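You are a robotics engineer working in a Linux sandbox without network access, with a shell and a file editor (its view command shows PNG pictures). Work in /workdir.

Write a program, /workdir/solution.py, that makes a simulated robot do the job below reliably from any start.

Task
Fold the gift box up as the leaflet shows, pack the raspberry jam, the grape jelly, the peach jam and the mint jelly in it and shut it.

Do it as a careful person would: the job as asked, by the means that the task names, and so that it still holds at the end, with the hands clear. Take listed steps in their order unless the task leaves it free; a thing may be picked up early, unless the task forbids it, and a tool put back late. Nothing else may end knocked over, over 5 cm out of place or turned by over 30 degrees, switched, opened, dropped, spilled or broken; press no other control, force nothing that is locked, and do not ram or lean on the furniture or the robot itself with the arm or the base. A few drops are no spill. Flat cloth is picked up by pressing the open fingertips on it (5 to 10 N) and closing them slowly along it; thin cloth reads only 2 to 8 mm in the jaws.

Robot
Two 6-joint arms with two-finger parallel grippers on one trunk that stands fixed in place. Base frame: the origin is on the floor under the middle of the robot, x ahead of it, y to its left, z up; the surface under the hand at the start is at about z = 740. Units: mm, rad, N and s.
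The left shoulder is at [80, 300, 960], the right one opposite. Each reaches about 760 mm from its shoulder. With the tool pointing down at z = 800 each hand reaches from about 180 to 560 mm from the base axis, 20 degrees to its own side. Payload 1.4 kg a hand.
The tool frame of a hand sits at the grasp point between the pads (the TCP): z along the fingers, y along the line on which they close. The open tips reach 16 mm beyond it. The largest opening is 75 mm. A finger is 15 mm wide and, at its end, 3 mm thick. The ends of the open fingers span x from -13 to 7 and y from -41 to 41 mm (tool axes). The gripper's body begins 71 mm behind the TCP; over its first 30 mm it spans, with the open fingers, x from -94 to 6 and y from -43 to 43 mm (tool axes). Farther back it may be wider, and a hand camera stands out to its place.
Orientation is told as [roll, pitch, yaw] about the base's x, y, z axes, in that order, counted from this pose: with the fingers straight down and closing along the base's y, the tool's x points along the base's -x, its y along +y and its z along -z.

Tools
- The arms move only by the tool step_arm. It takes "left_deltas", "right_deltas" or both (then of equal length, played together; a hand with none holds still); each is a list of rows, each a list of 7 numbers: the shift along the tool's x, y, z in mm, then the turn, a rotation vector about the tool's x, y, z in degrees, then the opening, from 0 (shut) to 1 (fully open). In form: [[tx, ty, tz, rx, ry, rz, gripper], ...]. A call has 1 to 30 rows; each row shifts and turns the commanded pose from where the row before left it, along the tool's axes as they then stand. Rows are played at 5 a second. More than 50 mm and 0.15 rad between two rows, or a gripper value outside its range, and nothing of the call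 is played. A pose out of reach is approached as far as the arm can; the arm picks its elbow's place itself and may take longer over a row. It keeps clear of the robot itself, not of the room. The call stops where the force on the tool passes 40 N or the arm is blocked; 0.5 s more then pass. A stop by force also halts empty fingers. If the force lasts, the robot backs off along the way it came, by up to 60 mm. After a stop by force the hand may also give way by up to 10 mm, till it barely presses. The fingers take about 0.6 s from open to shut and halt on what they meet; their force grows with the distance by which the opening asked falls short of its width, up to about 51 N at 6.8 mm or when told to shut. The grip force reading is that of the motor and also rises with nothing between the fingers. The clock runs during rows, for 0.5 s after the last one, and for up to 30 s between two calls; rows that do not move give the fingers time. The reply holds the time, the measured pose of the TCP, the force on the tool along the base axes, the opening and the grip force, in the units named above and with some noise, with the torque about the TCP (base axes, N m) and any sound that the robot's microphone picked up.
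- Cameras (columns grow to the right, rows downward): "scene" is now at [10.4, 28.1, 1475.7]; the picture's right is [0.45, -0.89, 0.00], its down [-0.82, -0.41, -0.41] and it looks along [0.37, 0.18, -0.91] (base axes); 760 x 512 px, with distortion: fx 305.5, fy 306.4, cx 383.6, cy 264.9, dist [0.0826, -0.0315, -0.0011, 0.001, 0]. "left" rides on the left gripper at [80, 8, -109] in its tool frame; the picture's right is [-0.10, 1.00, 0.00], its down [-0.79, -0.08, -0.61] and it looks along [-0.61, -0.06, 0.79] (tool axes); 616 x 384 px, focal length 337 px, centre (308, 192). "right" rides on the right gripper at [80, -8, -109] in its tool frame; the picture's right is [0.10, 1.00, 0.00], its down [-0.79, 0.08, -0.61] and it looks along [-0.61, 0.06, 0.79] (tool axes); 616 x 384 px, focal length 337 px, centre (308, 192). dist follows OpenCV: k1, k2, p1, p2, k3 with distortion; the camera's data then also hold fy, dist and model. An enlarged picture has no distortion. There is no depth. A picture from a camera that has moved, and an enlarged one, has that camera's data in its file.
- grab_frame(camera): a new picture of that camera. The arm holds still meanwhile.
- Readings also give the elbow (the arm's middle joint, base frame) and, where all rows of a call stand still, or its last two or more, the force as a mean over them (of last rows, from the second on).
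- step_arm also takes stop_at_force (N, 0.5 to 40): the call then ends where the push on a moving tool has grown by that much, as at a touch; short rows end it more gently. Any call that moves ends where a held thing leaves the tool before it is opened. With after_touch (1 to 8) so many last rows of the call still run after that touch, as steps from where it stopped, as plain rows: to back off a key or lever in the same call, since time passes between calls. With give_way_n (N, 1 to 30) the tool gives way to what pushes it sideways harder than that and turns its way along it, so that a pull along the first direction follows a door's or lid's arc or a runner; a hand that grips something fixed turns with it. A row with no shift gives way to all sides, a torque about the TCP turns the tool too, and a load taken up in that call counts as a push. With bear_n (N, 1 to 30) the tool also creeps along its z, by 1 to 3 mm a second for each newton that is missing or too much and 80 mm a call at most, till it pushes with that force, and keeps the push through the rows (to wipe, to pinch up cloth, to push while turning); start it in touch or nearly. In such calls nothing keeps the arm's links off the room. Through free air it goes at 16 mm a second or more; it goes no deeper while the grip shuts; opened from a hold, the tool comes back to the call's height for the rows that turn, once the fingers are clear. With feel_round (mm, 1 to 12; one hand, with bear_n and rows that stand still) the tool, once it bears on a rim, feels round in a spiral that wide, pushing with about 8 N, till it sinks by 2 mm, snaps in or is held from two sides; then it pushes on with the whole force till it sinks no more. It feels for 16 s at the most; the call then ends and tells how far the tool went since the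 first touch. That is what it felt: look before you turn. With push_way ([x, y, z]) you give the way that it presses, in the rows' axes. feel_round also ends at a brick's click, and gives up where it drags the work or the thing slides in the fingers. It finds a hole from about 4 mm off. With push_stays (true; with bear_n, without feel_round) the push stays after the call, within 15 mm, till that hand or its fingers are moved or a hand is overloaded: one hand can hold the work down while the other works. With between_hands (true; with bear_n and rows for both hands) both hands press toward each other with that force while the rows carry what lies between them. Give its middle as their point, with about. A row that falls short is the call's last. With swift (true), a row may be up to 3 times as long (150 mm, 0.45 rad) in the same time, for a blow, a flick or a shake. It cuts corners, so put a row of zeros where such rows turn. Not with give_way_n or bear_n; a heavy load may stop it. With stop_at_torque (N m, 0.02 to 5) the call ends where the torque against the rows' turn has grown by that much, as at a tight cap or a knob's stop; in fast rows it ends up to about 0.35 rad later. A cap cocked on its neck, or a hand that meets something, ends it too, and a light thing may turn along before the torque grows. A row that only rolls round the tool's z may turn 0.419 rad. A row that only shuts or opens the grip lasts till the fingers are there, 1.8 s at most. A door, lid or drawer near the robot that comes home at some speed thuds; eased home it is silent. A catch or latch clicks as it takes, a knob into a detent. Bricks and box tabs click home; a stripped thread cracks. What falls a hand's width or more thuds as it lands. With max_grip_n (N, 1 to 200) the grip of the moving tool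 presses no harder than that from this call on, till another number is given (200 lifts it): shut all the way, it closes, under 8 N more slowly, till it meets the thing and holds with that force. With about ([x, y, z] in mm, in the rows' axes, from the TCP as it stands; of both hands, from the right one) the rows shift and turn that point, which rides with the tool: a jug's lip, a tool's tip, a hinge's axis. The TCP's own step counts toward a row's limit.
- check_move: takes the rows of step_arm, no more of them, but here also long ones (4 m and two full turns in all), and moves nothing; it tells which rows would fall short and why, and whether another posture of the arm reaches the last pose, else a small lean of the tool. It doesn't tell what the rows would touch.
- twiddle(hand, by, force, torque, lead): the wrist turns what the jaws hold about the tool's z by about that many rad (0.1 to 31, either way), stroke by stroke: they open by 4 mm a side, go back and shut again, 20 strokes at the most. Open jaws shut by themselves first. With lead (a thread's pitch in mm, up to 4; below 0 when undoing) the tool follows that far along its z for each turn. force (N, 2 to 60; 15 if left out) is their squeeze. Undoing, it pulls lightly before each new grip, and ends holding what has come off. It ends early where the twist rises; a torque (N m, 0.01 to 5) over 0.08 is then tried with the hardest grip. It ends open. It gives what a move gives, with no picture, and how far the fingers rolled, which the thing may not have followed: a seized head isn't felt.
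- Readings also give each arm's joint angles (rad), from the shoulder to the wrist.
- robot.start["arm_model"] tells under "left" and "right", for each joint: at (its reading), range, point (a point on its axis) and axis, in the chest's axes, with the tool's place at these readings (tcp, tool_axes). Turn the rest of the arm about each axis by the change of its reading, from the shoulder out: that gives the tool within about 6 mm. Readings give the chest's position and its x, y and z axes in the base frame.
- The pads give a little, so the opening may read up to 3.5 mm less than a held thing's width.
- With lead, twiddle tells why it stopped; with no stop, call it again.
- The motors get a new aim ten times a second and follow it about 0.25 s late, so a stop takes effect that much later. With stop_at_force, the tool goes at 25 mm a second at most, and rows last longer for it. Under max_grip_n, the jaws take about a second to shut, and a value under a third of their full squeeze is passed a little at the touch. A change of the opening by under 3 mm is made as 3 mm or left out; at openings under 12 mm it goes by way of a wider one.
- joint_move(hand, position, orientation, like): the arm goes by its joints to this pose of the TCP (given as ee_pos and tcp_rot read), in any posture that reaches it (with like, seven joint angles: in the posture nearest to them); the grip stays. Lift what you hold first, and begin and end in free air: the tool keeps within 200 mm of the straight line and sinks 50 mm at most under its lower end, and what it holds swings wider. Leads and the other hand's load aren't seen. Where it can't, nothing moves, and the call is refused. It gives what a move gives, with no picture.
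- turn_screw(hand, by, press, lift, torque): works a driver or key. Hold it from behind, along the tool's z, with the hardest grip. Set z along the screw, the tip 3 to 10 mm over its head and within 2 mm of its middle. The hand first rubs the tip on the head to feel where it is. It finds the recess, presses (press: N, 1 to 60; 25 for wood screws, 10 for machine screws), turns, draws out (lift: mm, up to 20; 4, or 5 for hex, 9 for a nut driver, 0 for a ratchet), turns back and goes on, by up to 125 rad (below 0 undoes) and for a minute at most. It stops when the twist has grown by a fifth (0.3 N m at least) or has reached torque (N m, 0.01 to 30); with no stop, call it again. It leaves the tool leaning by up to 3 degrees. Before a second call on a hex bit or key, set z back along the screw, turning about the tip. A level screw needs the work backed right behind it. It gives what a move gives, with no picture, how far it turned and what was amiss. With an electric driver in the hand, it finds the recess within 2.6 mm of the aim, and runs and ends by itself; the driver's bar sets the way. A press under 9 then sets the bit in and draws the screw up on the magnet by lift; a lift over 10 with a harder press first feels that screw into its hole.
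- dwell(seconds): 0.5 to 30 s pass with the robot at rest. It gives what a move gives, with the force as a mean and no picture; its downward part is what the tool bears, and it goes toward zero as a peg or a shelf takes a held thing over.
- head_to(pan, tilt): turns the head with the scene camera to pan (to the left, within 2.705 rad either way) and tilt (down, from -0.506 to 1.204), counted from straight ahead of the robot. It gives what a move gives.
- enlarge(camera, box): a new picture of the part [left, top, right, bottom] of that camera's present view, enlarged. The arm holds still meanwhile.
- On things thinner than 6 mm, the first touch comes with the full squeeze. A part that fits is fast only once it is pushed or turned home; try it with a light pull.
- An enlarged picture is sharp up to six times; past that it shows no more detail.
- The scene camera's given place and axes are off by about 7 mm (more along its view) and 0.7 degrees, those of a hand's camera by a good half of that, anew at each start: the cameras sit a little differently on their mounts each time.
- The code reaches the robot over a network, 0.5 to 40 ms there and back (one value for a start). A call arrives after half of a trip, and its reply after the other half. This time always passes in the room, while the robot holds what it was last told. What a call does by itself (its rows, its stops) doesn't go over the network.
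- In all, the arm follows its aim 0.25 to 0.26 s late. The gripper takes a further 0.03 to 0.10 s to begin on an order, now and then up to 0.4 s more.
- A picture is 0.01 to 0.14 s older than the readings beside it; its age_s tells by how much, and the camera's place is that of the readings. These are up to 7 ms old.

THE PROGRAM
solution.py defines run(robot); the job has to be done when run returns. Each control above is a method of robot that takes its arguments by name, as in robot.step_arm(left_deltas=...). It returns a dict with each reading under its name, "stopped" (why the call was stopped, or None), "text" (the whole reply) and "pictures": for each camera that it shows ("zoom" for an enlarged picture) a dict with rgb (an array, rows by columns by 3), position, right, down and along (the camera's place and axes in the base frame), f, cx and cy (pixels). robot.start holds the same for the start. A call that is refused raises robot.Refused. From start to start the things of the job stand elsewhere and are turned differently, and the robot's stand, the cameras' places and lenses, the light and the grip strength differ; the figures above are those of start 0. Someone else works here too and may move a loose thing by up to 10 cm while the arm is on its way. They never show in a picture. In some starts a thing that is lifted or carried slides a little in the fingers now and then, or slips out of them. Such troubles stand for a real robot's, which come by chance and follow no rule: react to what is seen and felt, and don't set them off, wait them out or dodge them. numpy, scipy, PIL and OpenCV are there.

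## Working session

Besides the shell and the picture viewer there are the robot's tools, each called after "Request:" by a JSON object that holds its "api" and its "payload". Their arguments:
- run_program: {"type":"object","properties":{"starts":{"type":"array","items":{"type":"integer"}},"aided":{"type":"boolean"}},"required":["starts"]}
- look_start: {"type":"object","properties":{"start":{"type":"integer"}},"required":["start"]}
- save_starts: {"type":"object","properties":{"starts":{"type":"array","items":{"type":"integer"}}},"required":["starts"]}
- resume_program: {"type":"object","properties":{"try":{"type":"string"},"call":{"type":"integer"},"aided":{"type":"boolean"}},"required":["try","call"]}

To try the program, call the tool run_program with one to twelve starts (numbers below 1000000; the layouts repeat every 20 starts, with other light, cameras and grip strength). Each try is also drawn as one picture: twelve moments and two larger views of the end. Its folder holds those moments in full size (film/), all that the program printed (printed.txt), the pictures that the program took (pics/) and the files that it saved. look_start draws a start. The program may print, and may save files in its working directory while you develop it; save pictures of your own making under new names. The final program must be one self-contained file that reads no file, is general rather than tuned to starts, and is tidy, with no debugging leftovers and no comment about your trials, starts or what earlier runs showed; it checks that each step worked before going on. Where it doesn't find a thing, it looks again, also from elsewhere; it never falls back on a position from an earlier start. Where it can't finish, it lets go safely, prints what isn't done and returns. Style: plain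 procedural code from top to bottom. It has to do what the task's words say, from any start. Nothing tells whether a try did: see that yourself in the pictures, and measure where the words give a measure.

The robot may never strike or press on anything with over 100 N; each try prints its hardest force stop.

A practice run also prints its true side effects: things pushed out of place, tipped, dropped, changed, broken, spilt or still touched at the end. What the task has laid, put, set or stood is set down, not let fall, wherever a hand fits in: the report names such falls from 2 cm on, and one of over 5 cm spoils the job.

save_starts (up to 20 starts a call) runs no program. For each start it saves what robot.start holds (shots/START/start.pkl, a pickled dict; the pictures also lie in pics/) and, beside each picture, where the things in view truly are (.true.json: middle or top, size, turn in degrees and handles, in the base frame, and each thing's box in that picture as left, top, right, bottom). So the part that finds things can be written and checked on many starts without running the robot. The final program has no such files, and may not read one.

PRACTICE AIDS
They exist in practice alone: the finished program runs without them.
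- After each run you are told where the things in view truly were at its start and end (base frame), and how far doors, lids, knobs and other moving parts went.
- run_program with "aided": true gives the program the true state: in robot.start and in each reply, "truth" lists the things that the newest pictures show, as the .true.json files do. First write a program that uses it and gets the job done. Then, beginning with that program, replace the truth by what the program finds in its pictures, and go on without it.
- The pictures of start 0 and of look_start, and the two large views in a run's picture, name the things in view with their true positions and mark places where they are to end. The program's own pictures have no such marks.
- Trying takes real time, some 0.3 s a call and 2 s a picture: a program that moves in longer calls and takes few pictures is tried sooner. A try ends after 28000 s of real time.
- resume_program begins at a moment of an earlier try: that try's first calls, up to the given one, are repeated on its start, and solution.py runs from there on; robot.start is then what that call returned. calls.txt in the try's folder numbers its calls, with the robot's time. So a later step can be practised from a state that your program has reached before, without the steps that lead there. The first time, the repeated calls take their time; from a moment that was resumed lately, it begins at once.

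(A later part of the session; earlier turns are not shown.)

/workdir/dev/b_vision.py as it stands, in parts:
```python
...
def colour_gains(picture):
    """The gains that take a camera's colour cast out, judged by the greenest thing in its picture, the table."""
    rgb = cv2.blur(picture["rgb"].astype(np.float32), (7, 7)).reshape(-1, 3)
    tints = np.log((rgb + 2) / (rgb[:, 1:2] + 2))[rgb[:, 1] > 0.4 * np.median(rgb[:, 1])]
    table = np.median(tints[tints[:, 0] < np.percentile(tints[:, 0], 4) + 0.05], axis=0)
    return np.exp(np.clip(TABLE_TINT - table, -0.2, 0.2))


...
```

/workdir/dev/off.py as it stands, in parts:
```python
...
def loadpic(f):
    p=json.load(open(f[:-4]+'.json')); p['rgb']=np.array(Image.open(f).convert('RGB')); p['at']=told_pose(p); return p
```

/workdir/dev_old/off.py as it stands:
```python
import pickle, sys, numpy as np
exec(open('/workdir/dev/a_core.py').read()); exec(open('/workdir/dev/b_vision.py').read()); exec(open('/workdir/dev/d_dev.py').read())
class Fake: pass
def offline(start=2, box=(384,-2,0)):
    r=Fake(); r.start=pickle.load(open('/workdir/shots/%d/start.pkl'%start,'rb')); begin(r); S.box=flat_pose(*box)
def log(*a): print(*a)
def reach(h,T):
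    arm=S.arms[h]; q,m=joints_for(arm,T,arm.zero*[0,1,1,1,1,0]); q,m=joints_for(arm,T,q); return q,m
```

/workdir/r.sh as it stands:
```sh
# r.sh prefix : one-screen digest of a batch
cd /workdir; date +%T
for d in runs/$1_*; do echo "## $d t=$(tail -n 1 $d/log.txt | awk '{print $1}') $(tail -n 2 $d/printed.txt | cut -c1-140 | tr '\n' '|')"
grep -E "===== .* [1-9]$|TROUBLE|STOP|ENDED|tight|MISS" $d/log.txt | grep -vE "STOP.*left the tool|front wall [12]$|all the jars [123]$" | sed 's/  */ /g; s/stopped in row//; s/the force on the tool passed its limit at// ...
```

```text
truly, at the start (base frame, mm): gift box middle [347.0, -50.0, 741.0], turned -102.0 degrees; raspberry jam middle [652.0, 272.0, 761.0], turned 135.0 degrees; gift box inside top [351.0, -51.0, 743.0], turned -102.0 degrees; grape jelly middle [526.0, 228.0, 761.0], turned 71.0 degrees; peach jam middle [519.0, -267.0, 761.0], turned 33.0 degrees; mint jelly middle [439.0, -284.0, 761.0], turned 109.0 degrees; gift box right inner wall middle [299.0, -272.0, 741.0], turned to -0.0 degrees (shut 90.0, open 0.0); gift box right wall top middle [306.0, -237.0, 741.0], turned to -0.0 degrees (shut 90.0, open 0.0); gift box left inner wall middle [396.0, 171.0, 741.0], turned to -0.0 degrees (shut 90.0, open 0.0); gift box right outer wall middle [314.0, -202.0, 741.0], turned to -0.0 degrees (shut 90.0, open 0.0); gift box right back ear middle [388.0, -200.0, 741.0], turned to 0.0 degrees (shut 90.0, open 0.0); gift box left wall top middle [388.0, 137.0, 741.0], turned to -0.0 degrees (shut 90.0, open 0.0); gift box right lid wing middle [460.0, -213.0, 741.0], turned to 0.0 degrees (shut 90.0, open 0.0); gift box right front ear middle [247.0, -169.0, 741.0], turned to -0.0 degrees (shut 90.0,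 open 0.0)
truly, at the end (base frame, mm): gift box middle [392.0, 14.0, 741.0], turned -87.0 degrees; gift box left wall top middle [386.0, 134.0, 807.0], turned to 90.1 degrees (shut 90.0, open 0.0); gift box left front ear middle [362.0, 133.0, 772.0], turned to 89.3 degrees (shut 90.0, open 0.0); gift box left outer wall middle [386.0, 137.0, 774.0], turned to 89.6 degrees (shut 90.0, open 0.0); gift box left inner wall middle [386.0, 130.0, 775.0], turned to 89.3 degrees (shut 90.0, open 0.0); gift box left lid wing middle [389.0, 126.0, 782.0], turned to 90.8 degrees (shut 90.0, open 0.0); gift box right wall top middle [397.0, -106.0, 807.0], turned to 90.4 degrees (shut 90.0, open 0.0); gift box right front ear middle [373.0, -107.0, 772.0], turned to 89.3 degrees (shut 90.0, open 0.0); gift box right outer wall middle [397.0, -109.0, 774.0], turned to 89.6 degrees (shut 90.0, open 0.0); gift box right inner wall middle [397.0, -102.0, 775.0], turned to 89.0 degrees (shut 90.0, open 0.0); gift box right lid wing middle [400.0, -96.0, 782.0], turned to 93.4 degrees (shut 90.0, open 0.0)
truly, parts that move: gift box right inner wall turns from 90 (shut) to 0 (open) degrees: -0 at the start, -0 to 110.7 on the way, 89 at the end; gift box right wall top turns from 90 (shut) to 0 (open) degrees: -0 at the start, -0 to 99.7 on the way, 90.4 at the end; gift box left inner wall turns from 90 (shut) to 0 (open) degrees: -0 at the start, -0 to 112.1 on the way, 89.3 at the end; gift box right outer wall turns from 90 (shut) to 0 (open) degrees: -0 at the start, -0.1 to 90.4 on the way, 89.6 at the end; gift box right back ear turns from 90 (shut) to 0 (open) degrees: 0 at the start, -1.2 to 143.4 on the way, 89.3 at the end; gift box left wall top turns from 90 (shut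) to 0 (open) degrees: -0 at the start, -0.3 to 99.9 on the way, 90.1 at the end; gift box right lid wing turns from 90 (shut) to 0 (open) degrees: 0 at the start, 0 to 161.4 on the way, 93.4 at the end; gift box right front ear turns from 90 (shut) to 0 (open) degrees: -0 at the start, -0.3 to 146.6 on the way, 89.3 at the end
The box is folded, packed and shut.

start 245: the program ran to its end; ended at 872 s after 580 calls; force stops 0; side effects: none; picture: runs/081_start245/film.png
truly, at the start (base frame, mm): gift box middle [297.0, -25.0, 741.0], turned -98.0 degrees; raspberry jam middle [268.0, 458.0, 761.0], turned 55.0 degrees; gift box inside top [301.0, -25.0, 743.0], turned -98.0 degrees; grape jelly middle [505.0, 234.0, 761.0], turned -112.0 degrees; peach jam middle [289.0, -346.0, 761.0], turned -87.0 degrees; mint jelly middle [463.0, -201.0, 761.0], turned -110.0 degrees; gift box right back ear middle [350.0, -171.0, 741.0], turned to 0.0 degrees (shut 90.0, open 0.0); gift box right lid wing middle [422.0, -178.0, 741.0], turned to 0.0 degrees (shut 90.0, open 0.0); gift box right outer wall middle [276.0, -179.0, 741.0], turned to -0.0 degrees (shut 90.0, open 0.0); gift box right wall top middle [271.0, -215.0, 741.0], turned to -0.0 degrees (shut 90.0, open 0.0); gift box back wall middle [371.0, -35.0, 741.0], turned to -0.0 degrees (shut 90.0, open 0.0); gift box right inner wall middle [266.0, -249.0, 741.0], turned to -0.0 degrees (shut 90.0, open 0.0); gift box lid middle [442.0, -45.0, 741.0], turned to -0.0 degrees (shut 90.0, open 0.0); gift box right front ear middle [207.0, -151.0, 741.0], turned to -0.0 degrees (shut 90.0, open 0.0); gift box tuck flap middle [510.0, -54.0, 741.0], turned to -0.0 degrees (shut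 90.0, open 0.0); gift box front wall middle [224.0, -14.0, 741.0], turned to -0.0 degrees (shut 90.0, open 0.0)
truly, at the end (base frame, mm): gift box middle [389.0, 6.0, 741.0], turned -89.0 degrees; gift box left wall top middle [388.0, 127.0, 806.0], turned to 92.0 degrees (shut 90.0, open 0.0); gift box left front ear middle [363.0, 126.0, 772.0], turned to 89.3 degrees (shut 90.0, open 0.0); gift box left outer wall middle [387.0, 130.0, 774.0], turned to 89.6 degrees (shut 90.0, open 0.0); gift box left inner wall middle [388.0, 123.0, 775.0], turned to 87.3 degrees (shut 90.0, open 0.0); gift box right wall top middle [390.0, -114.0, 806.0], turned to 93.9 degrees (shut 90.0, open 0.0); gift box left lid wing middle [390.0, 117.0, 782.0], turned to 93.0 degrees (shut 90.0, open 0.0); gift box right front ear middle [366.0, -114.0, 772.0], turned to 89.3 degrees (shut 90.0, open 0.0); gift box right outer wall middle [390.0, -117.0, 774.0], turned to 89.6 degrees (shut 90.0, open 0.0); gift box right inner wall middle [390.0, -110.0, 774.0], turned to 85.4 degrees (shut 90.0, open 0.0); gift box right lid wing middle [393.0, -104.0, 782.0], turned to 93.5 degrees (shut 90.0, open 0.0)
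truly, parts that move: gift box right back ear turns from 90 (shut) to 0 (open) degrees: 0 at the start, -1.1 to 145.8 on the way, 89.3 at the end; gift box right lid wing turns from 90 (shut) to 0 (open) degrees: 0 at the start, 0 to 161.9 on the way, 93.5 at the end; gift box right outer wall turns from 90 (shut) to 0 (open) degrees: -0 at the start, -0.2 to 90.4 on the way, 89.6 at the end; gift box right wall top turns from 90 (shut) to 0 (open) degrees: -0 at the start, -0 to 99.9 on the way, 93.9 at the end; gift box back wall turns from 90 (shut) to 0 (open) degrees: -0 at the start, -0 to 137.8 on the way, 91.2 at the end; gift box right inner wall turns from 90 (shut) to 0 (open) degrees: -0 at the start, -0 to 110.6 on the way, 85.4 at the end; gift box lid turns from 90 (shut) to 0 (open) degrees: -0 at the start, -1.1 to 91.5 on the way, 91.4 at the end; gift box right front ear turns from 90 (shut) to 0 (open) degrees: -0 at the start, -0 to 147.8 on the way, 89.3 at the end
The box is folded, packed and shut.

start 247: the program ran to its end; ended at 872 s after 577 calls; force stops 0; side effects: none; picture: runs/081_start247/film.png
truly, at the start (base frame, mm): gift box middle [282.0, 65.0, 741.0], turned -102.0 degrees; raspberry jam middle [348.0, 387.0, 761.0], turned 171.0 degrees; gift box inside top [286.0, 64.0, 743.0], turned -102.0 degrees; grape jelly middle [305.0, 500.0, 761.0], turned 26.0 degrees; peach jam middle [377.0, -333.0, 761.0], turned 11.0 degrees; mint jelly middle [436.0, -209.0, 761.0], turned -59.0 degrees; gift box right outer wall middle [251.0, -88.0, 741.0], turned to -0.0 degrees (shut 90.0, open 0.0); gift box right back ear middle [325.0, -85.0, 741.0], turned to 0.0 degrees (shut 90.0, open 0.0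); gift box right front ear middle [184.0, -56.0, 741.0], turned to -0.0 degrees (shut 90.0, open 0.0); gift box right wall top middle [243.0, -123.0, 741.0], turned to -0.0 degrees (shut 90.0, open 0.0); gift box back wall middle [355.0, 50.0, 741.0], turned to -0.0 degrees (shut 90.0, open 0.0); gift box front wall middle [210.0, 79.0, 741.0], turned to -0.0 degrees (shut 90.0, open 0.0); gift box right inner wall middle [236.0, -158.0, 741.0], turned to -0.0 degrees (shut 90.0, open 0.0); gift box right lid wing middle [397.0, -97.0, 741.0], turned to 0.0 degrees (shut 90.0, open 0.0); gift box lid middle [426.0, 35.0, 741.0], turned to -0.0 degrees (shut 90.0, open 0.0); gift box tuck flap middle [493.0, 21.0, 741.0], turned to -0.0 degrees (shut 90.0, open 0.0)
truly, at the end (base frame, mm): gift box middle [396.0, 11.0, 741.0], turned -89.0 degrees; gift box left wall top middle [393.0, 131.0, 806.0], turned to 91.4 degrees (shut 90.0, open 0.0); gift box left front ear middle [369.0, 131.0, 772.0], turned to 89.3 degrees (shut 90.0, open 0.0); gift box left outer wall middle [393.0, 135.0, 774.0], turned to 89.6 degrees (shut 90.0, open 0.0); gift box left inner wall middle [393.0, 127.0, 775.0], turned to 87.9 degrees (shut 90.0, open 0.0); gift box left lid wing middle [396.0, 122.0, 782.0], turned to 92.1 degrees (shut 90.0, open 0.0); gift box right wall top middle [398.0, -109.0, 806.0], turned to 92.0 degrees (shut 90.0, open 0.0); gift box right front ear middle [374.0, -110.0, 772.0], turned to 89.3 degrees (shut 90.0, open 0.0); gift box right outer wall middle [398.0, -112.0, 774.0], turned to 89.6 degrees (shut 90.0, open 0.0); gift box right inner wall middle [398.0, -105.0, 775.0], turned to 87.4 degrees (shut 90.0, open 0.0); gift box right lid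 wing middle [401.0, -99.0, 782.0], turned to 93.7 degrees (shut 90.0, open 0.0)
truly, parts that move: gift box right outer wall turns from 90 (shut) to 0 (open) degrees: -0 at the start, -0.2 to 90.4 on the way, 89.6 at the end; gift box right back ear turns from 90 (shut) to 0 (open) degrees: 0 at the start, -1.1 to 147.8 on the way, 89.3 at the end; gift box right front ear turns from 90 (shut) to 0 (open) degrees: -0 at the start, -0 to 145.1 on the way, 89.3 at the end; gift box right wall top turns from 90 (shut) to 0 (open) degrees: -0 at the start, -0 to 100 on the way, 92 at the end; gift box back wall turns from 90 (shut) to 0 (open) degrees: -0 at the start, -0 to 138 on the way, 91.2 at the end; gift box front wall turns from 90 (shut) to 0 (open) degrees: -0 at the start, -0 to 131.3 on the way, 89.2 at the end; gift box right inner wall turns from 90 (shut) to 0 (open) degrees: -0 at the start, -0 to 110.5 on the way, 87.4 at the end; gift box right lid wing turns from 90 (shut) to 0 (open) degrees: 0 at the start, 0 to 162.8 on the way, 93.7 at the end
The box is folded, packed and shut.
```

```bash
cd /workdir; sh r.sh 081 100 10; grep -h "LOOK.*FE=" runs/081_*/log.txt | grep -o "[LR]FE=[0-9]*" | cut -c5- | tr '\n' ' '
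```

```text
07:34:34
## runs/081_start227 t=833.6 The box is folded, packed and shut.|
## runs/081_start236 t=867.6 The box is folded, packed and shut.|
 115.5 again: slide the blank into reach 1
## runs/081_start237 t=789.1 The box is folded, packed and shut.|
## runs/081_start238 t=874.0 The box is folded, packed and shut.|
## runs/081_start239 t=831.4 The box is folded, packed and shut.|
 580.1 TROUBLE the raspberry jam isn't where it was
 657.1 again: pack all the jars 4
## runs/081_start240 t=882.5 The box is folded, packed and shut.|
 851.9 again: shut the lid 1
## runs/081_start241 t=102.5 Stopped: the hands' cameras didn't get a steady view of the flat box|Not done: make room to work; raise the front and back walls; turn the ears in; roll the side walls over; pack the jars; bend the lid's flaps|
## runs/081_start242 t=851.4 The box is folded, packed and shut.|
## runs/081_start243 t=901.4 The box is folded, packed and shut.|
 257.1 STOP  7 (right hand):  43 N 
 257.1 TROUBLE  7 (right hand):  43 N 
 261.6 STOP left hand : row 5 (row 5: joint 4 at its end (1 is at the shoulder); short by 6.0 mm and
 269.3 again: raise the front wall 3
## runs/081_start244 t=912.6 The box is folded, packed and shut.|
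 322.5 again: raise the back wall 1
 653.0 tight way left 1191.5 14
 653.0 MISS left
 653.0 TROUBLE the left arm can't reach there
 740.0 again: pack all the jars 4
## runs/081_start245 t=872.0 The box is folded, packed and shut.|
 615.9 TROUBLE  4 (left hand): the held thing left the tool; the commanded pose is now the measured 
 699.3 again: pack all the jars 4
## runs/081_start247 t=872.1 The box is folded, packed and shut.|
 237.0 again: raise the front wall 3
85 89 85 89 86 89 86 88 85 88 85 88 86 86 86 89 84 88 86 89 85 88 
```

```bash
cd /workdir; ls; ls runs | tail -15; cat runs/081_start241/log.txt | cut -c1-220 | head -80
```

```text
b.sh
dev
dev_old
drop.sh
f.sh
k.sh
l.sh
m.sh
pics
r.sh
runs
shots
solution.py
start0
080_start233
080_start234
080_start235
081_start227
081_start236
081_start237
081_start238
081_start239
081_start240
081_start241
081_start242
081_start243
081_start244
081_start245
081_start247
   3.4 blank [380.1 -11.7] 8.3 811
   4.8 leaflet [[610.9936225472337, -278.63], [679.428139140116, 171.37]]
   4.8 jars {'r': '228,167', 'g': '489,243', 'm': '283,-203', 'p': '321,-290'} None
   8.5 left view 512 True
  11.0 left view 481 True
  13.0 left view 487 True
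  15.9 left view 416 True
  19.4 left view 598 True
  37.6 blank [380.1 -11.7] 8.3 813
  40.6 left view 485 True
  43.1 left view 479 True
  45.3 left view 491 True
  48.0 left view 413 True
  51.5 left view 598 True
  69.8 blank [380.1 -11.7] 8.3 817
  72.8 left view 485 True
  75.3 left view 478 True
  77.4 left view 490 True
  80.0 left view 418 True
  83.5 left view 607 True
 102.5 blank [380.1 -11.7] 8.3 811
```

```bash
cd /workdir; wc -l dev/*.py | tail -40; cat dev/b_vision.py
```

```text
   373 dev/a_core.py
   314 dev/b_vision.py
   169 dev/b_wthings.py
    65 dev/c_0box.py
   156 dev/c_0look.py
   141 dev/c_1way.py
   273 dev/c_2jars.py
   394 dev/c_3fold.py
   149 dev/c_5lid.py
   149 dev/c_7main.py
    63 dev/calfit.py
    35 dev/calmodel.py
   111 dev/d_dev.py
    48 dev/dry.py
     4 dev/ed.py
    33 dev/final.py
    18 dev/geo.py
    61 dev/lib0.py
    22 dev/lidview.py
    26 dev/lookall.py
    19 dev/looktest.py
     9 dev/lytest.py
    10 dev/mont.py
    73 dev/off.py
    15 dev/rect.py
    25 dev/rect2.py
    10 dev/showims.py
    24 dev/sightset.py
    18 dev/sighttest.py
     3 dev/x.py
    34 dev/x_cal.py
    34 dev/x_drop.py
    34 dev/x_front.py
    28 dev/x_hand.py
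    32 dev/x_lay.py
    35 dev/x_now.py
    18 dev/x_side.py
  3025 total

# ---------------------------------------------------------------- cameras

# The left half of the flat blank's outline, from the thumb notch round to the tuck flap.
HALF_OUTLINE = [
    (-95.8, 0), (-96.6, 4), (-98.8, 7.4), (-102.2, 9.7), (-106.2, 10.5), (-106.2, 121.3), (-104.5, 121.3),
    (-104, 132.5), (-88.8, 157.5), (-48.8, 157.5), (-45, 154), (-43.3, 154), (-43.3, 189.5), (-39.5, 189.5),
    (-36.3, 258.3), (-9, 258.3), (-8, 261.3), (8, 261.3), (9, 258.3), (36.3, 258.3), (39.5, 189.5), (43.3, 189.5),
    (43.3, 154), (45, 154), (48.8, 157.5), (88.8, 157.5), (104, 132.5), (104.5, 121.3), (109, 121.3), (112.5, 131),
    (120, 143.5), (131, 156), (142.5, 168.5), (160.5, 168.5), (180, 113.3), (186.5, 113.3), (186.5, 108), (224, 108),
    (234, 105.5), (241, 99), (244.5, 90), (245, 84)]
OUTLINE = np.array(HALF_OUTLINE + [(x, -y) for x, y in HALF_OUTLINE[:0:-1]], float)
CARD = 3.0
HEAD_TILT = 1.12
TABLE_TINT = np.array([-0.185, 0, -0.235])
TIP_CORNERS = np.array([[6.2, 39.0, TIP_Z], [6.2, -39.0, TIP_Z]])


def along_outline(corners, step):
    """Points spread along a clockwise outline, and the outward direction at each."""
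    points, normals = [], []
    for a, b in zip(corners, np.roll(corners, -1, 0)):
        count = max(1, int(np.linalg.norm(b - a) / step))
        direction = unit(b - a)
        points += [a + (k + 0.5) / count * (b - a) for k in range(count)]
        normals += [[-direction[1], direction[0]]] * count
    return np.array(points), np.array(normals)


def told_pose(picture):
    return pose(nearest_rotation(np.array([picture["right"], picture["down"], picture["along"]]).T), picture["position"])


def project(picture, camera, points):
    """Pixel coordinates (a pixel's middle is at a half) of points, for a camera at that pose."""
    local = carry(inverse(camera), points)
    depth = np.maximum(local[..., 2], 1.0)
    x, y = local[..., 0] / depth, local[..., 1] / depth
    if picture.get("dist") is not None:
        k1, k2, p1, p2, k3 = picture["dist"]
        r = np.minimum(x * x + y * y, 2.6)
        gain = 1 + r * (k1 + r * (k2 + r * k3))
        x, y = x * gain + 2 * p1 * x * y + p2 * (r + 2 * x * x), y * gain + p1 * (r + 2 * y * y) + 2 * p2 * x * y
    return np.stack([picture["cx"] + picture["f"] * x, picture["cy"] + picture.get("fy", picture["f"]) * y], -1)


def on_level(picture, camera, pixels, height):
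    """Where the rays through pixels of an undistorted picture meet a level plane."""
    pixels = np.asarray(pixels, float)
    rays = np.concatenate([(pixels - [picture["cx"], picture["cy"]]) / picture["f"], np.ones_like(pixels[..., :1])], -1)
    rays = rays @ camera[:3, :3].T
    return camera[:3, 3] + rays * (height - camera[2, 3]) / np.minimum(rays[..., 2:], -1e-3)


def sample(image, pixels, outside=0.0):
    return map_coordinates(image, [pixels[..., 1] - 0.5, pixels[..., 0] - 0.5], order=1, cval=outside)


def redness(picture):
    """Positive on card, negative on the green table, near zero on the robot and the walls."""
    rgb = picture["rgb"].astype(np.float32)
    return cv2.GaussianBlur((rgb[..., 0] - rgb[..., 1]) / (rgb.mean(2) + 10), (0, 0), 0.8)


def colour_gains(picture):
    """The gains that take a camera's colour cast out, judged by the greenest thing in its picture, the table."""
    rgb = cv2.blur(picture["rgb"].astype(np.float32), (7, 7)).reshape(-1, 3)
    tints = np.log((rgb + 2) / (rgb[:, 1:2] + 2))[rgb[:, 1] > 0.4 * np.median(rgb[:, 1])]
    table = np.median(tints[tints[:, 0] < np.percentile(tints[:, 0], 4) + 0.05], axis=0)
    return np.exp(np.clip(TABLE_TINT - table, -0.2, 0.2))


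def take_picture(camera, corners=None):
    """A new picture, or an enlarged part of one, without the camera's colour cast."""
    if corners is None:
        picture = note(S.robot.grab_frame(camera=camera))["pictures"][camera]
    else:
        picture = note(S.robot.enlarge(camera=camera, box=corners))["pictures"]["zoom"]
    return {**picture, "rgb": np.uint8(np.clip(picture["rgb"] * S.gains[camera] + 0.5, 0, 255))}


def hand_eye(arm, fit=None):
    fit = arm.fit if fit is None else fit
    return arm.eye @ pose(turn(np.radians(fit[EYE_TURN])), fit[EYE_SHIFT])


def hand_picture(hand):
    """A new picture of a hand's camera, with the camera's true pose under "at"."""
    picture, arm = take_picture(hand), S.arms[hand]
    if arm.eye is None:
        arm.eye = inverse(read_pose(hand)) @ told_pose(picture)
    picture["at"] = tool_now(hand) @ hand_eye(arm)
    return picture


def scene_picture(points=None):
    """A new picture of the head's camera, enlarged round the points if there are any."""
    if points is None:
        S.wide = picture = take_picture("scene")
    else:
        pixels = project(S.wide, S.wide["at"], points)
        size = np.array(S.wide["rgb"].shape[1::-1], float)
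        half = min(max(np.ptp(pixels, axis=0) / size), 1) * size / 2
        middle = np.clip((pixels.min(0) + pixels.max(0)) / 2, half, size - half)
        picture = take_picture("scene", [int(value) for value in np.r_[middle - half, middle + half]])
    picture["at"] = told_pose(picture) @ S.scene_error
    return picture


def turn_head(pan):
    """Turn the head and return the picture from there."""
    note(S.robot.head_to(pan=pan, tilt=HEAD_TILT))
    return scene_picture()


def from_above(picture, image, xs, ys, height):
    """The image redrawn on a level grid: rows along xs, columns along ys."""
    grid = np.stack(np.meshgrid(xs, ys, [height], indexing="ij"), -1)[:, :, 0]
    pixels = (project(picture, picture["at"], grid) - 0.5).astype(np.float32)
    return cv2.remap(image, pixels[..., 0], pixels[..., 1], cv2.INTER_LINEAR)


def spot_blank(picture):
    """Rough pose of the flat blank anywhere on the table."""
    cell = 4.0
    xs, ys = np.arange(-150, 950, cell), np.arange(-750, 750, cell)
    view = np.clip(from_above(picture, redness(picture), xs, ys, TABLE + CARD) / 0.15, -1, 1)
    best = (-1, None)
    for yaw in np.arange(-46, 47, 2.0):
        corners = OUTLINE @ rot_z(yaw)[:2, :2].T / cell + 75
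        inside = cv2.fillPoly(np.zeros((151, 151), np.uint8), [np.int32(corners[:, ::-1] * 16)], 1, shift=4)
        kernel = np.ones((9, 9), np.uint8)
        model = 2.0 * inside - cv2.dilate(inside, kernel) - 0.8 * cv2.erode(inside, kernel)
        score = cv2.matchTemplate(view, model.astype(np.float32), cv2.TM_CCORR) / np.abs(model).sum()
        row, column = np.unravel_index(score.argmax(), score.shape)
        if score.max() > best[0]:
            best = (score.max(), flat_pose(xs[row + 75], ys[column + 75], yaw))
    return best[1]


def nudged(camera, change):
    """The camera turned about itself (300 units a radian) and shifted."""
    return pose(turn(change[:3] / 300) @ camera[:3, :3], camera[:3, 3] + change[3:])


def fit_camera(picture, camera):
    """Pose of the camera in the flat blank's frame, from a guess. Also how sure it is, and the edge points seen."""
    points, normals = along_outline(OUTLINE, 2.0)
    red = redness(picture)
    rgb = picture["rgb"].astype(np.float32)
    near = np.ones((7, 7), np.uint8)
    border = (cv2.dilate(np.uint8((red > 0.08) & (rgb[..., 1] > 1.1 * rgb[..., 2])), near)
              & cv2.dilate(np.uint8(red < -0.08), near)
              & (np.uint8(red > 0) - cv2.erode(np.uint8(red > 0), np.ones((3, 3), np.uint8))))
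    pixels = np.argwhere(border)[::4, ::-1] + 0.5
    if len(pixels) < 30:
        return camera, np.zeros((6, 6)), 0
    tree, change = cKDTree(points), np.zeros(6)

    def on_blank(change):
        return on_level(picture, nudged(camera, change), pixels, 2.0)[:, :2]

    for reach in (20, 20, 14, 10, 10, 7, 5, 4, 3, 2, 2, 1, 1):
        distance, index = tree.query(on_blank(change))
        close = distance < 3 * reach + 2
        change = least_squares(
            lambda c: np.r_[((on_blank(c) - points[index]) * normals[index]).sum(1)[close], 0.05 * c],
            change, loss="cauchy", f_scale=reach / 1.5, max_nfev=6).x
    for reach in (6, 5):
        camera = nudged(camera, change)
        facing = ((camera[:2, 3] - points) * normals).sum(1) > 0
        edge = np.c_[points, np.where(facing, 0, CARD)]
        spots = project(picture, camera, edge)
        run = project(picture, camera, edge + np.c_[normals[:, 1], -normals[:, 0], np.zeros(len(edge))]) - spots
        across = unit(np.c_[run[:, 1], -run[:, 0]] + 1e-9)
        steps = np.arange(-reach, reach + 0.01, 0.25)
        probes = spots[:, None] + steps[:, None] * across[:, None]
        colour, profile = sample(red, probes), sample(rgb[..., 1] - rgb[..., 0], probes)
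        seen = (colour[:, :4].mean(1) > 0.08) & (colour[:, -4:].mean(1) < -0.08)
        low, high = profile[:, :4].mean(1, keepdims=True), profile[:, -4:].mean(1, keepdims=True)
        found = spots + across * (reach + 0.125 - 0.25 * np.clip((profile - low) / (high - low + 1e-6), 0, 1).sum(1))[:, None]
        result = least_squares(
            lambda c: np.r_[((project(picture, nudged(camera, c), edge) - found) * across).sum(1)[seen], 0.02 * c],
            np.zeros(6), loss="cauchy", f_scale=0.5)
        change = result.x
    return nudged(camera, change), result.jac.T @ result.jac / 4, int((np.abs(result.fun[:-6]) < 1).sum())


def find_fingertips(picture, eye):
    """Pixels of the open fingers' outer corners, or None where they don't stand out."""
    found = []
    for u, v in project(picture, eye, TIP_CORNERS):
        left, top = int(u - 35), int(v - 35)
        patch = picture["rgb"][top:top + 80, left:left + 70, 1].astype(np.float32)
        patch = cv2.GaussianBlur(cv2.resize(patch, None, fx=4, fy=4, interpolation=cv2.INTER_CUBIC), (0, 0), 1.5)
        _, labels = cv2.connectedComponents(np.uint8(patch < (np.percentile(patch[-60:], 15) + np.median(patch[:40])) / 2))
        rows, columns = np.nonzero(labels == np.bincount(labels[-1], minlength=2)[1:].argmax() + 1)
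        if len(rows) < 1500 or rows.min() < 8:
            return None
        found.append([left + (columns[rows < rows.min() + 8].mean() + 0.5) / 4, top + rows.min() / 4])
    return np.array(found)


# ---------------------------------------------------------------- calibration

def refit_arm(arm):
    """Fit the arm's errors to the views that its camera has had of the blank and of its own fingertips."""
    def misses(fit):
        parts = [(fit - USUAL) / SPREAD]
        eye = hand_eye(arm, fit)
        for joints, torques, seen, weight in arm.views:
            camera = true_pose(arm, joints, fit, torques) @ eye
            parts.append(weight @ np.r_[300 * rotvec(camera[:3, :3] @ seen[:3, :3].T), camera[:3, 3] - seen[:3, 3]])
        if arm.tips:
            parts.append((project(arm.lens, eye, TIP_CORNERS) - np.median(arm.tips, axis=0)).ravel() / 0.5)
        return np.concatenate(parts)

    arm.fit = least_squares(misses, arm.fit, x_scale=SPREAD, loss="soft_l1", f_scale=2.0, max_nfev=12).x


def view_blank(hand):
    """Add a view of the flat blank to the hand's calibration, if it shows enough of its edge."""
    arm = S.arms[hand]
    picture = hand_picture(hand)
    camera, sureness, count = fit_camera(picture, inverse(S.box) @ picture["at"])
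    tips = find_fingertips(picture, hand_eye(arm, USUAL))
    if tips is not None:
        arm.lens, arm.tips = picture, arm.tips + [tips]
    if count < 120:
        return
    to_room = np.kron(np.eye(2), S.box[:3, :3])
    doubt = to_room @ np.linalg.inv(sureness) @ to_room.T + np.diag([0.5, 0.5, 0.5, 0.6, 0.6, 0.6]) ** 2
    joints = read_joints(hand)
    arm.views.append((joints, weight_torques(arm, joints), S.box @ camera, np.linalg.cholesky(np.linalg.inv(doubt)).T))
    refit_arm(arm)
    arm.aim = true_pose(arm, arm.joints)
    log(hand, "view", count, tips is not None)


def viewing_pose(hand, yaw, lean_x, lean_y, spot, height):
    """A pose at that height from which the hand's camera sees the spot of the box just above its fingertips."""
    side = SIDE[hand]
    axes = rot_x(side * lean_x) @ rot_y(lean_y) @ rot_z(side * yaw) @ DOWN
    ray, eye = axes @ unit([-0.45, 0, 0.89]), axes @ [80, 0, -109]
    target = carry(S.box, [spot[0], side * spot[1], 0])
    return pose(axes, target - ray * (height + eye[2]) / -ray[2] - eye)


VIEWS = [(0, 0, 0, (40, 90), 210), (-60, 0, 0, (40, 90), 160), (-100, -10, 0, (20, 130), 130),
         (-45, 15, -25, (20, 110), 130), (0, -40, 0, (0, 130), 130), (40, 0, 15, (40, 120), 130),
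         (0, 0, -10, (60, 140), 110), (-80, -25, 15, (-30, 90), 130), (-20, 0, 0, (-20, -60), 150)]


def park_pose(hand):
    return pose(rot_z(-20 * SIDE[hand]) @ DOWN, [230, 450 * SIDE[hand], 960])


def park(*hands):
    targets = {hand: park_pose(hand) for hand in hands if apart(S.arms[hand].aim, park_pose(hand))[0] > 30}
    if targets:
        fly(targets, FULL_GAP)


def blank_picture():
    return scene_picture(carry(S.box, [[x, y, 0] for x in (-125, 265) for y in (-280, 280)]))


def find_blank():
    """Find the flat blank with the head's camera. Returns the picture and that camera's pose in the blank's frame."""
    for pan in (0.0, 0.4, -0.4):
        S.box = spot_blank(turn_head(pan))
        picture = blank_picture()
        camera, _, count = fit_camera(picture, inverse(S.box) @ picture["at"])
        if count > 300:
            seen = picture["at"] @ inverse(camera)
            S.box = flat_pose(seen[0, 3], seen[1, 3], yaw_of(seen))
            log("blank", S.box[:2, 3], yaw_of(S.box), count)
            return picture, camera
    raise Trouble("the flat box isn't to be seen")


def survey():
    """Find the blank and trim the pose of the head's camera by it, since it lies on the table."""
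    S.gains = {camera: colour_gains(S.robot.start["pictures"][camera]) for camera in ("scene", *HANDS)}
    park(*HANDS)
    S.scene_error = np.eye(4)
    picture, camera = find_blank()
    S.scene_error = inverse(picture["at"]) @ S.box @ camera
    picture = turn_head(0.0)
    S.leaflet = spot_leaflet(picture)
    S.drawings = S.leaflet[sample(redness(picture), project(picture, picture["at"], S.leaflet)) > 0.12]
    log("leaflet", S.leaflet[S.leaflet[:, 2] < 741][[0, -1], :2].tolist() if len(S.leaflet) else None)
    find_jars()


def calibrate(views):
    """Show the flat blank to both hands' cameras. If it was moved meanwhile, those views are taken again."""
    for _ in range(3):
        before, kept = S.box, {hand: (list(arm.views), arm.fit) for hand, arm in S.arms.items()}
        for hand, arm in S.arms.items():
            for view in views:
                targets = [viewing_pose(hand, *view[:3], spot, view[4]) for spot in (view[3], (20, 190), (150, 130))]
                targets = [target for target in targets if reach(hand, target)[1] > 0 and target[0, 3] > 190]
                if targets:
                    fly({hand: targets[0]}, FULL_GAP)
                    view_blank(hand)
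            park(hand)
        find_blank()
        if max(apart(before, S.box) / np.array([2, 0.5])) < 1 and all(len(arm.views) > 2 for arm in S.arms.values()):
            return
        for hand, arm in S.arms.items():
            arm.views, arm.fit = kept[hand]
            take_stock(hand)
    raise Trouble("the hands' cameras didn't get a steady view of the flat box")
```

```bash
cd /workdir; ls runs/081_start241 runs/081_start241/pics | head -70; cat dev/off.py; cat dev/mont.py
```

```text
runs/081_start241:
calls.txt
film
film.png
log.txt
pics
printed.txt
solution.py

runs/081_start241/pics:
000_left.json
000_left.png
000_right.json
000_right.png
000_scene.json
000_scene.png
003_scene.json
003_scene.png
004_zoom.json
004_zoom.png
006_scene.json
006_scene.png
007_zoom.json
007_zoom.png
008_zoom.json
008_zoom.png
010_left.json
010_left.png
013_left.json
013_left.png
015_left.json
015_left.png
017_left.json
017_left.png
020_left.json
020_left.png
023_right.json
023_right.png
026_right.json
026_right.png
028_right.json
028_right.png
030_right.json
030_right.png
033_right.json
033_right.png
036_scene.json
036_scene.png
037_zoom.json
037_zoom.png
039_left.json
039_left.png
042_left.json
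042_left.png
044_left.json
044_left.png
046_left.json
046_left.png
049_left.json
049_left.png
052_right.json
052_right.png
055_right.json
055_right.png
057_right.json
057_right.png
059_right.json
059_right.png
062_right.json
062_right.png
import pickle, sys, glob, numpy as np
for f in ['/workdir/dev/a_core.py']+sorted(glob.glob('/workdir/dev/b_*.py'))+sorted(glob.glob('/workdir/dev/c_*.py'))+['/workdir/dev/d_dev.py']: exec(open(f).read())
from PIL import Image, ImageDraw
class Fake: Refused=Exception
def offline(start=2, box=(350,0,0)):
    r=Fake(); r.start=pickle.load(open('/workdir/shots/%d/start.pkl'%start,'rb')); begin(r); S.box=flat_pose(*box); S.angles={}
def log(*a): print(*a)
def reach2(h,T):
    arm=S.arms[h]; q,m=joints_for(arm,T,arm.zero*[0,1,1,1,1,0]); q,m=joints_for(arm,T,q); return q,m
def _box(x0,x1,y0,y1,z0,z1,d=5):
    g=np.stack(np.meshgrid(*[np.linspace(a,b,max(2,int(abs(b-a)/d)+1)) for a,b in((x0,x1),(y0,y1),(z0,z1))],indexing='ij'),-1)
    m=np.zeros(g.shape[:3],bool); m[[0,-1]]=m[:,[0,-1]]=m[:,:,[0,-1]]=True; return g[m]
def _finger():
    P=[]
    for z in np.arange(16,-63,-2.0):
        x0=np.interp(-z,[-16,5,32,52,62],[-6,-21,-47,-90,-90]); t=np.interp(-z,[-16,10,52,62],[2.8,6,21,21])
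        for x in np.linspace(x0,6,max(3,int((6-x0)/3))): P+= [(x,0,z),(x,t,z)]
    return np.array(P)
FING=_finger()
def hand_parts(h,gap):
    cyl=np.array([(-44+29*np.cos(a),29*np.sin(a),z) for a in np.arange(0,6.28,.2) for z in np.arange(-83,-141,-6)])
    return {'f+':FING+[0,gap/2,0],'f-':FING*[1,-1,1]-[0,gap/2,0],'body':np.vstack([_box(-94,6,-43,43,-83,-62),cyl,_box(-80,-8,-36,36,-205,-140,8)]),
            'cam':np.vstack([_box(66,94,8*SIDE[h]-14,8*SIDE[h]+14,-134,-106),_box(-15,70,-5+4*SIDE[h],5+4*SIDE[h],-132,-120)])}
def panel_dist(name,frame,pts):
    p=carry(inverse(frame),pts); o=PANELS[name].outline; a=o; b=np.roll(o,-1,0); d=b-a
    w=p[:,None,:2]-a; t=np.clip((w*d).sum(2)/(d*d).sum(1),0,1); e=np.linalg.norm(w-t[...,None]*d,axis=2).min(1)
    cross=((a[:,1]>p[:,1:2])!=(b[:,1]>p[:,1:2]))&(p[:,:1]<a[:,0]+(p[:,1:2]-a[:,1])*d[:,0]/np.where(d[:,1]==0,1e-9,d[:,1]))
    e=np.where(cross.sum(1)%2==1,-e,e); z=np.abs(p[:,2]-1.5)-1.5
    return np.where((e<0)&(z<0),np.maximum(e,z),np.hypot(np.maximum(e,0),np.maximum(z,0)))
def _cyl(p,a,t0,t1,r):
    u=unit(np.cross(a,[.3,.5,.8])); v=np.cross(a,u)
    return np.array([p+a*t+rr*(u*np.cos(f)+v*np.sin(f)) for t in np.linspace(t0,t1,max(3,int((t1-t0)/10))) for f in np.arange(0,6.28,.3) for rr in ((r,r/2,0) if t in (t0,t1) else (r,))])
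def arm_parts(h,T):
    q,m=reach2(h,T); tool,p,a=chain(S.arms[h],q); I=inverse(tool)
    d=np.linalg.norm(p[2]-p[3])
    return {'wrist':carry(I,np.vstack([_cyl(p[4],a[4],-68,34,32),_cyl(p[3],a[3],-35,35,36)])),'fore':carry(I,_cyl(p[3],(p[2]-p[3])/d,0,d,35))}
def all_parts(h,T,gap):
    P=hand_parts(h,gap); P['body']=P['body'][P['body'][:,2]>-141]; return {**P,**arm_parts(h,T)}
def clear(h,T,gap,angles,lim=8,tag='',base=np.eye(4),other=None):
    F=panel_frames(angles); B=inverse(S.box)@T; out=[]
    for k,P in all_parts(h,T,gap).items():
        p=carry(B,P)
        if p[:,2].min()<lim: out.append('%s/table %.0f'%(k,p[:,2].min()))
        for n in PANELS:
            d=panel_dist(n,base@F[n],p)
            if d.min()<lim: out.append('%s/%s %.0f%s'%(k,abbr(n),d.min(),'' if k[:2] not in ('f+','f-') else '@z%.0f'%P[d.argmin(),2]))
    if other is not None:
        o=np.vstack([carry(other[1],P) for P in all_parts(*other).values()]); m=np.vstack([carry(T,P) for P in all_parts(h,T,gap).values()])
        out.append('hands %.0f'%(cKDTree(o).query(m)[0].min()))
    q,m=reach2(h,T); arm=S.arms[h]; mar=np.minimum(q-arm.limits[:,0],arm.limits[:,1]-q); w=chain(arm,q)[1][3]
    print(tag,h[0],('MISS %.0f '%m if m>1 else '')+'j%d %.2f'%(mar.argmin(),mar.min()),'q2 %.2f'%q[2],'w',w.round(0),'|',', '.join(out))
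def draw(items,angles,out='/tmp/a.png',sc=1.5):
    """items: [(hand,T,gap)]; three views"""
    F=panel_frames(angles); W=Image.new('RGB',(1500,900),'white'); D=ImageDraw.Draw(W)
    views=[lambda p:(450-p[...,1]*sc,330-p[...,2]*sc),lambda p:(1180+p[...,0]*sc,330-p[...,2]*sc),lambda p:(450-p[...,1]*sc,700-p[...,0]*sc)]
    for v in views:
        for i,(h,T,g) in enumerate(items):
            for P in hand_parts(h,g).values():
                u,w=v(carry(inverse(S.box)@T,P)); D.point(list(zip(u,w)),fill=['blue','red','green','purple'][i%4])
        for n,p in PANELS.items():
            u,w=v(carry(F[n],np.c_[p.outline,np.full(len(p.outline),1.5)])); D.polygon(list(zip(u,w)),outline='brown')
    W.save(out)
def pushed(h,T,gap,A,name,lo=0,hi=181):
    """angle to which the hand drives this crease (scan from above)"""
    B=inverse(S.box)@T; P=carry(B,np.vstack([v for k,v in hand_parts(h,gap).items() if k in ('f+','f-')]))
    names=[n for n in PANELS if n==name or PANELS[n].parent==name and 'ear' not in n or name=='back' and n=='tuck' or name.endswith('outer') and n==name.replace('outer','inner')]
    for a in np.arange(hi,lo,-2):
        F=panel_frames({**A,name:a})
        if min(panel_dist(n,F[n],P).min() for n in names)<0.3: return a+1
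    return lo
import json,time
def loadpic(f):
    p=json.load(open(f[:-4]+'.json')); p['rgb']=np.array(Image.open(f).convert('RGB')); p['at']=told_pose(p); return p
import sys,glob
from PIL import Image,ImageDraw
def mont(files,cols=2,w=760,out='/tmp/a.png'):
    ims=[Image.open(f).convert('RGB') for f in files]; h=max(int(i.height*w/i.width) for i in ims)
    W=Image.new('RGB',(w*cols,h*((len(ims)+cols-1)//cols)))
    for i,x in enumerate(ims):
        x=x.resize((w,int(x.height*w/x.width)),Image.LANCZOS); ImageDraw.Draw(x).text((3,3),files[i].split('/')[-1],fill=(255,255,0)); W.paste(x,((i%cols)*w,(i//cols)*h))
    W.save(out)
if __name__=='__main__':
    mont(sys.argv[3:],int(sys.argv[1]),int(sys.argv[2]))
```

```bash
cd /workdir; P=runs/081_start241/pics; python3 dev/mont.py 3 520 $P/000_right.png $P/000_left.png $P/000_scene.png $P/023_right.png $P/026_right.png $P/028_right.png $P/030_right.png $P/033_right.png $P/010_left.png; cat > /tmp/t.py <<'E'
exec(open('/workdir/dev/off.py').read())
P='/workdir/runs/081_start241/pics/'
for n in ('000_right','000_left','000_scene','023_right','026_right','010_left','013_left'):
    print(n, colour_gains(loadpic(P+n+'.png')))
E
python3 /tmp/t.py
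```

```text
000_right [0.9 1.  0.9]
000_left [1. 1. 1.]
000_scene [1. 1. 1.]
023_right [0.9 1.  1. ]
026_right [1. 1. 1.]
010_left [1. 1. 1.]
013_left [1. 1. 1.]
```

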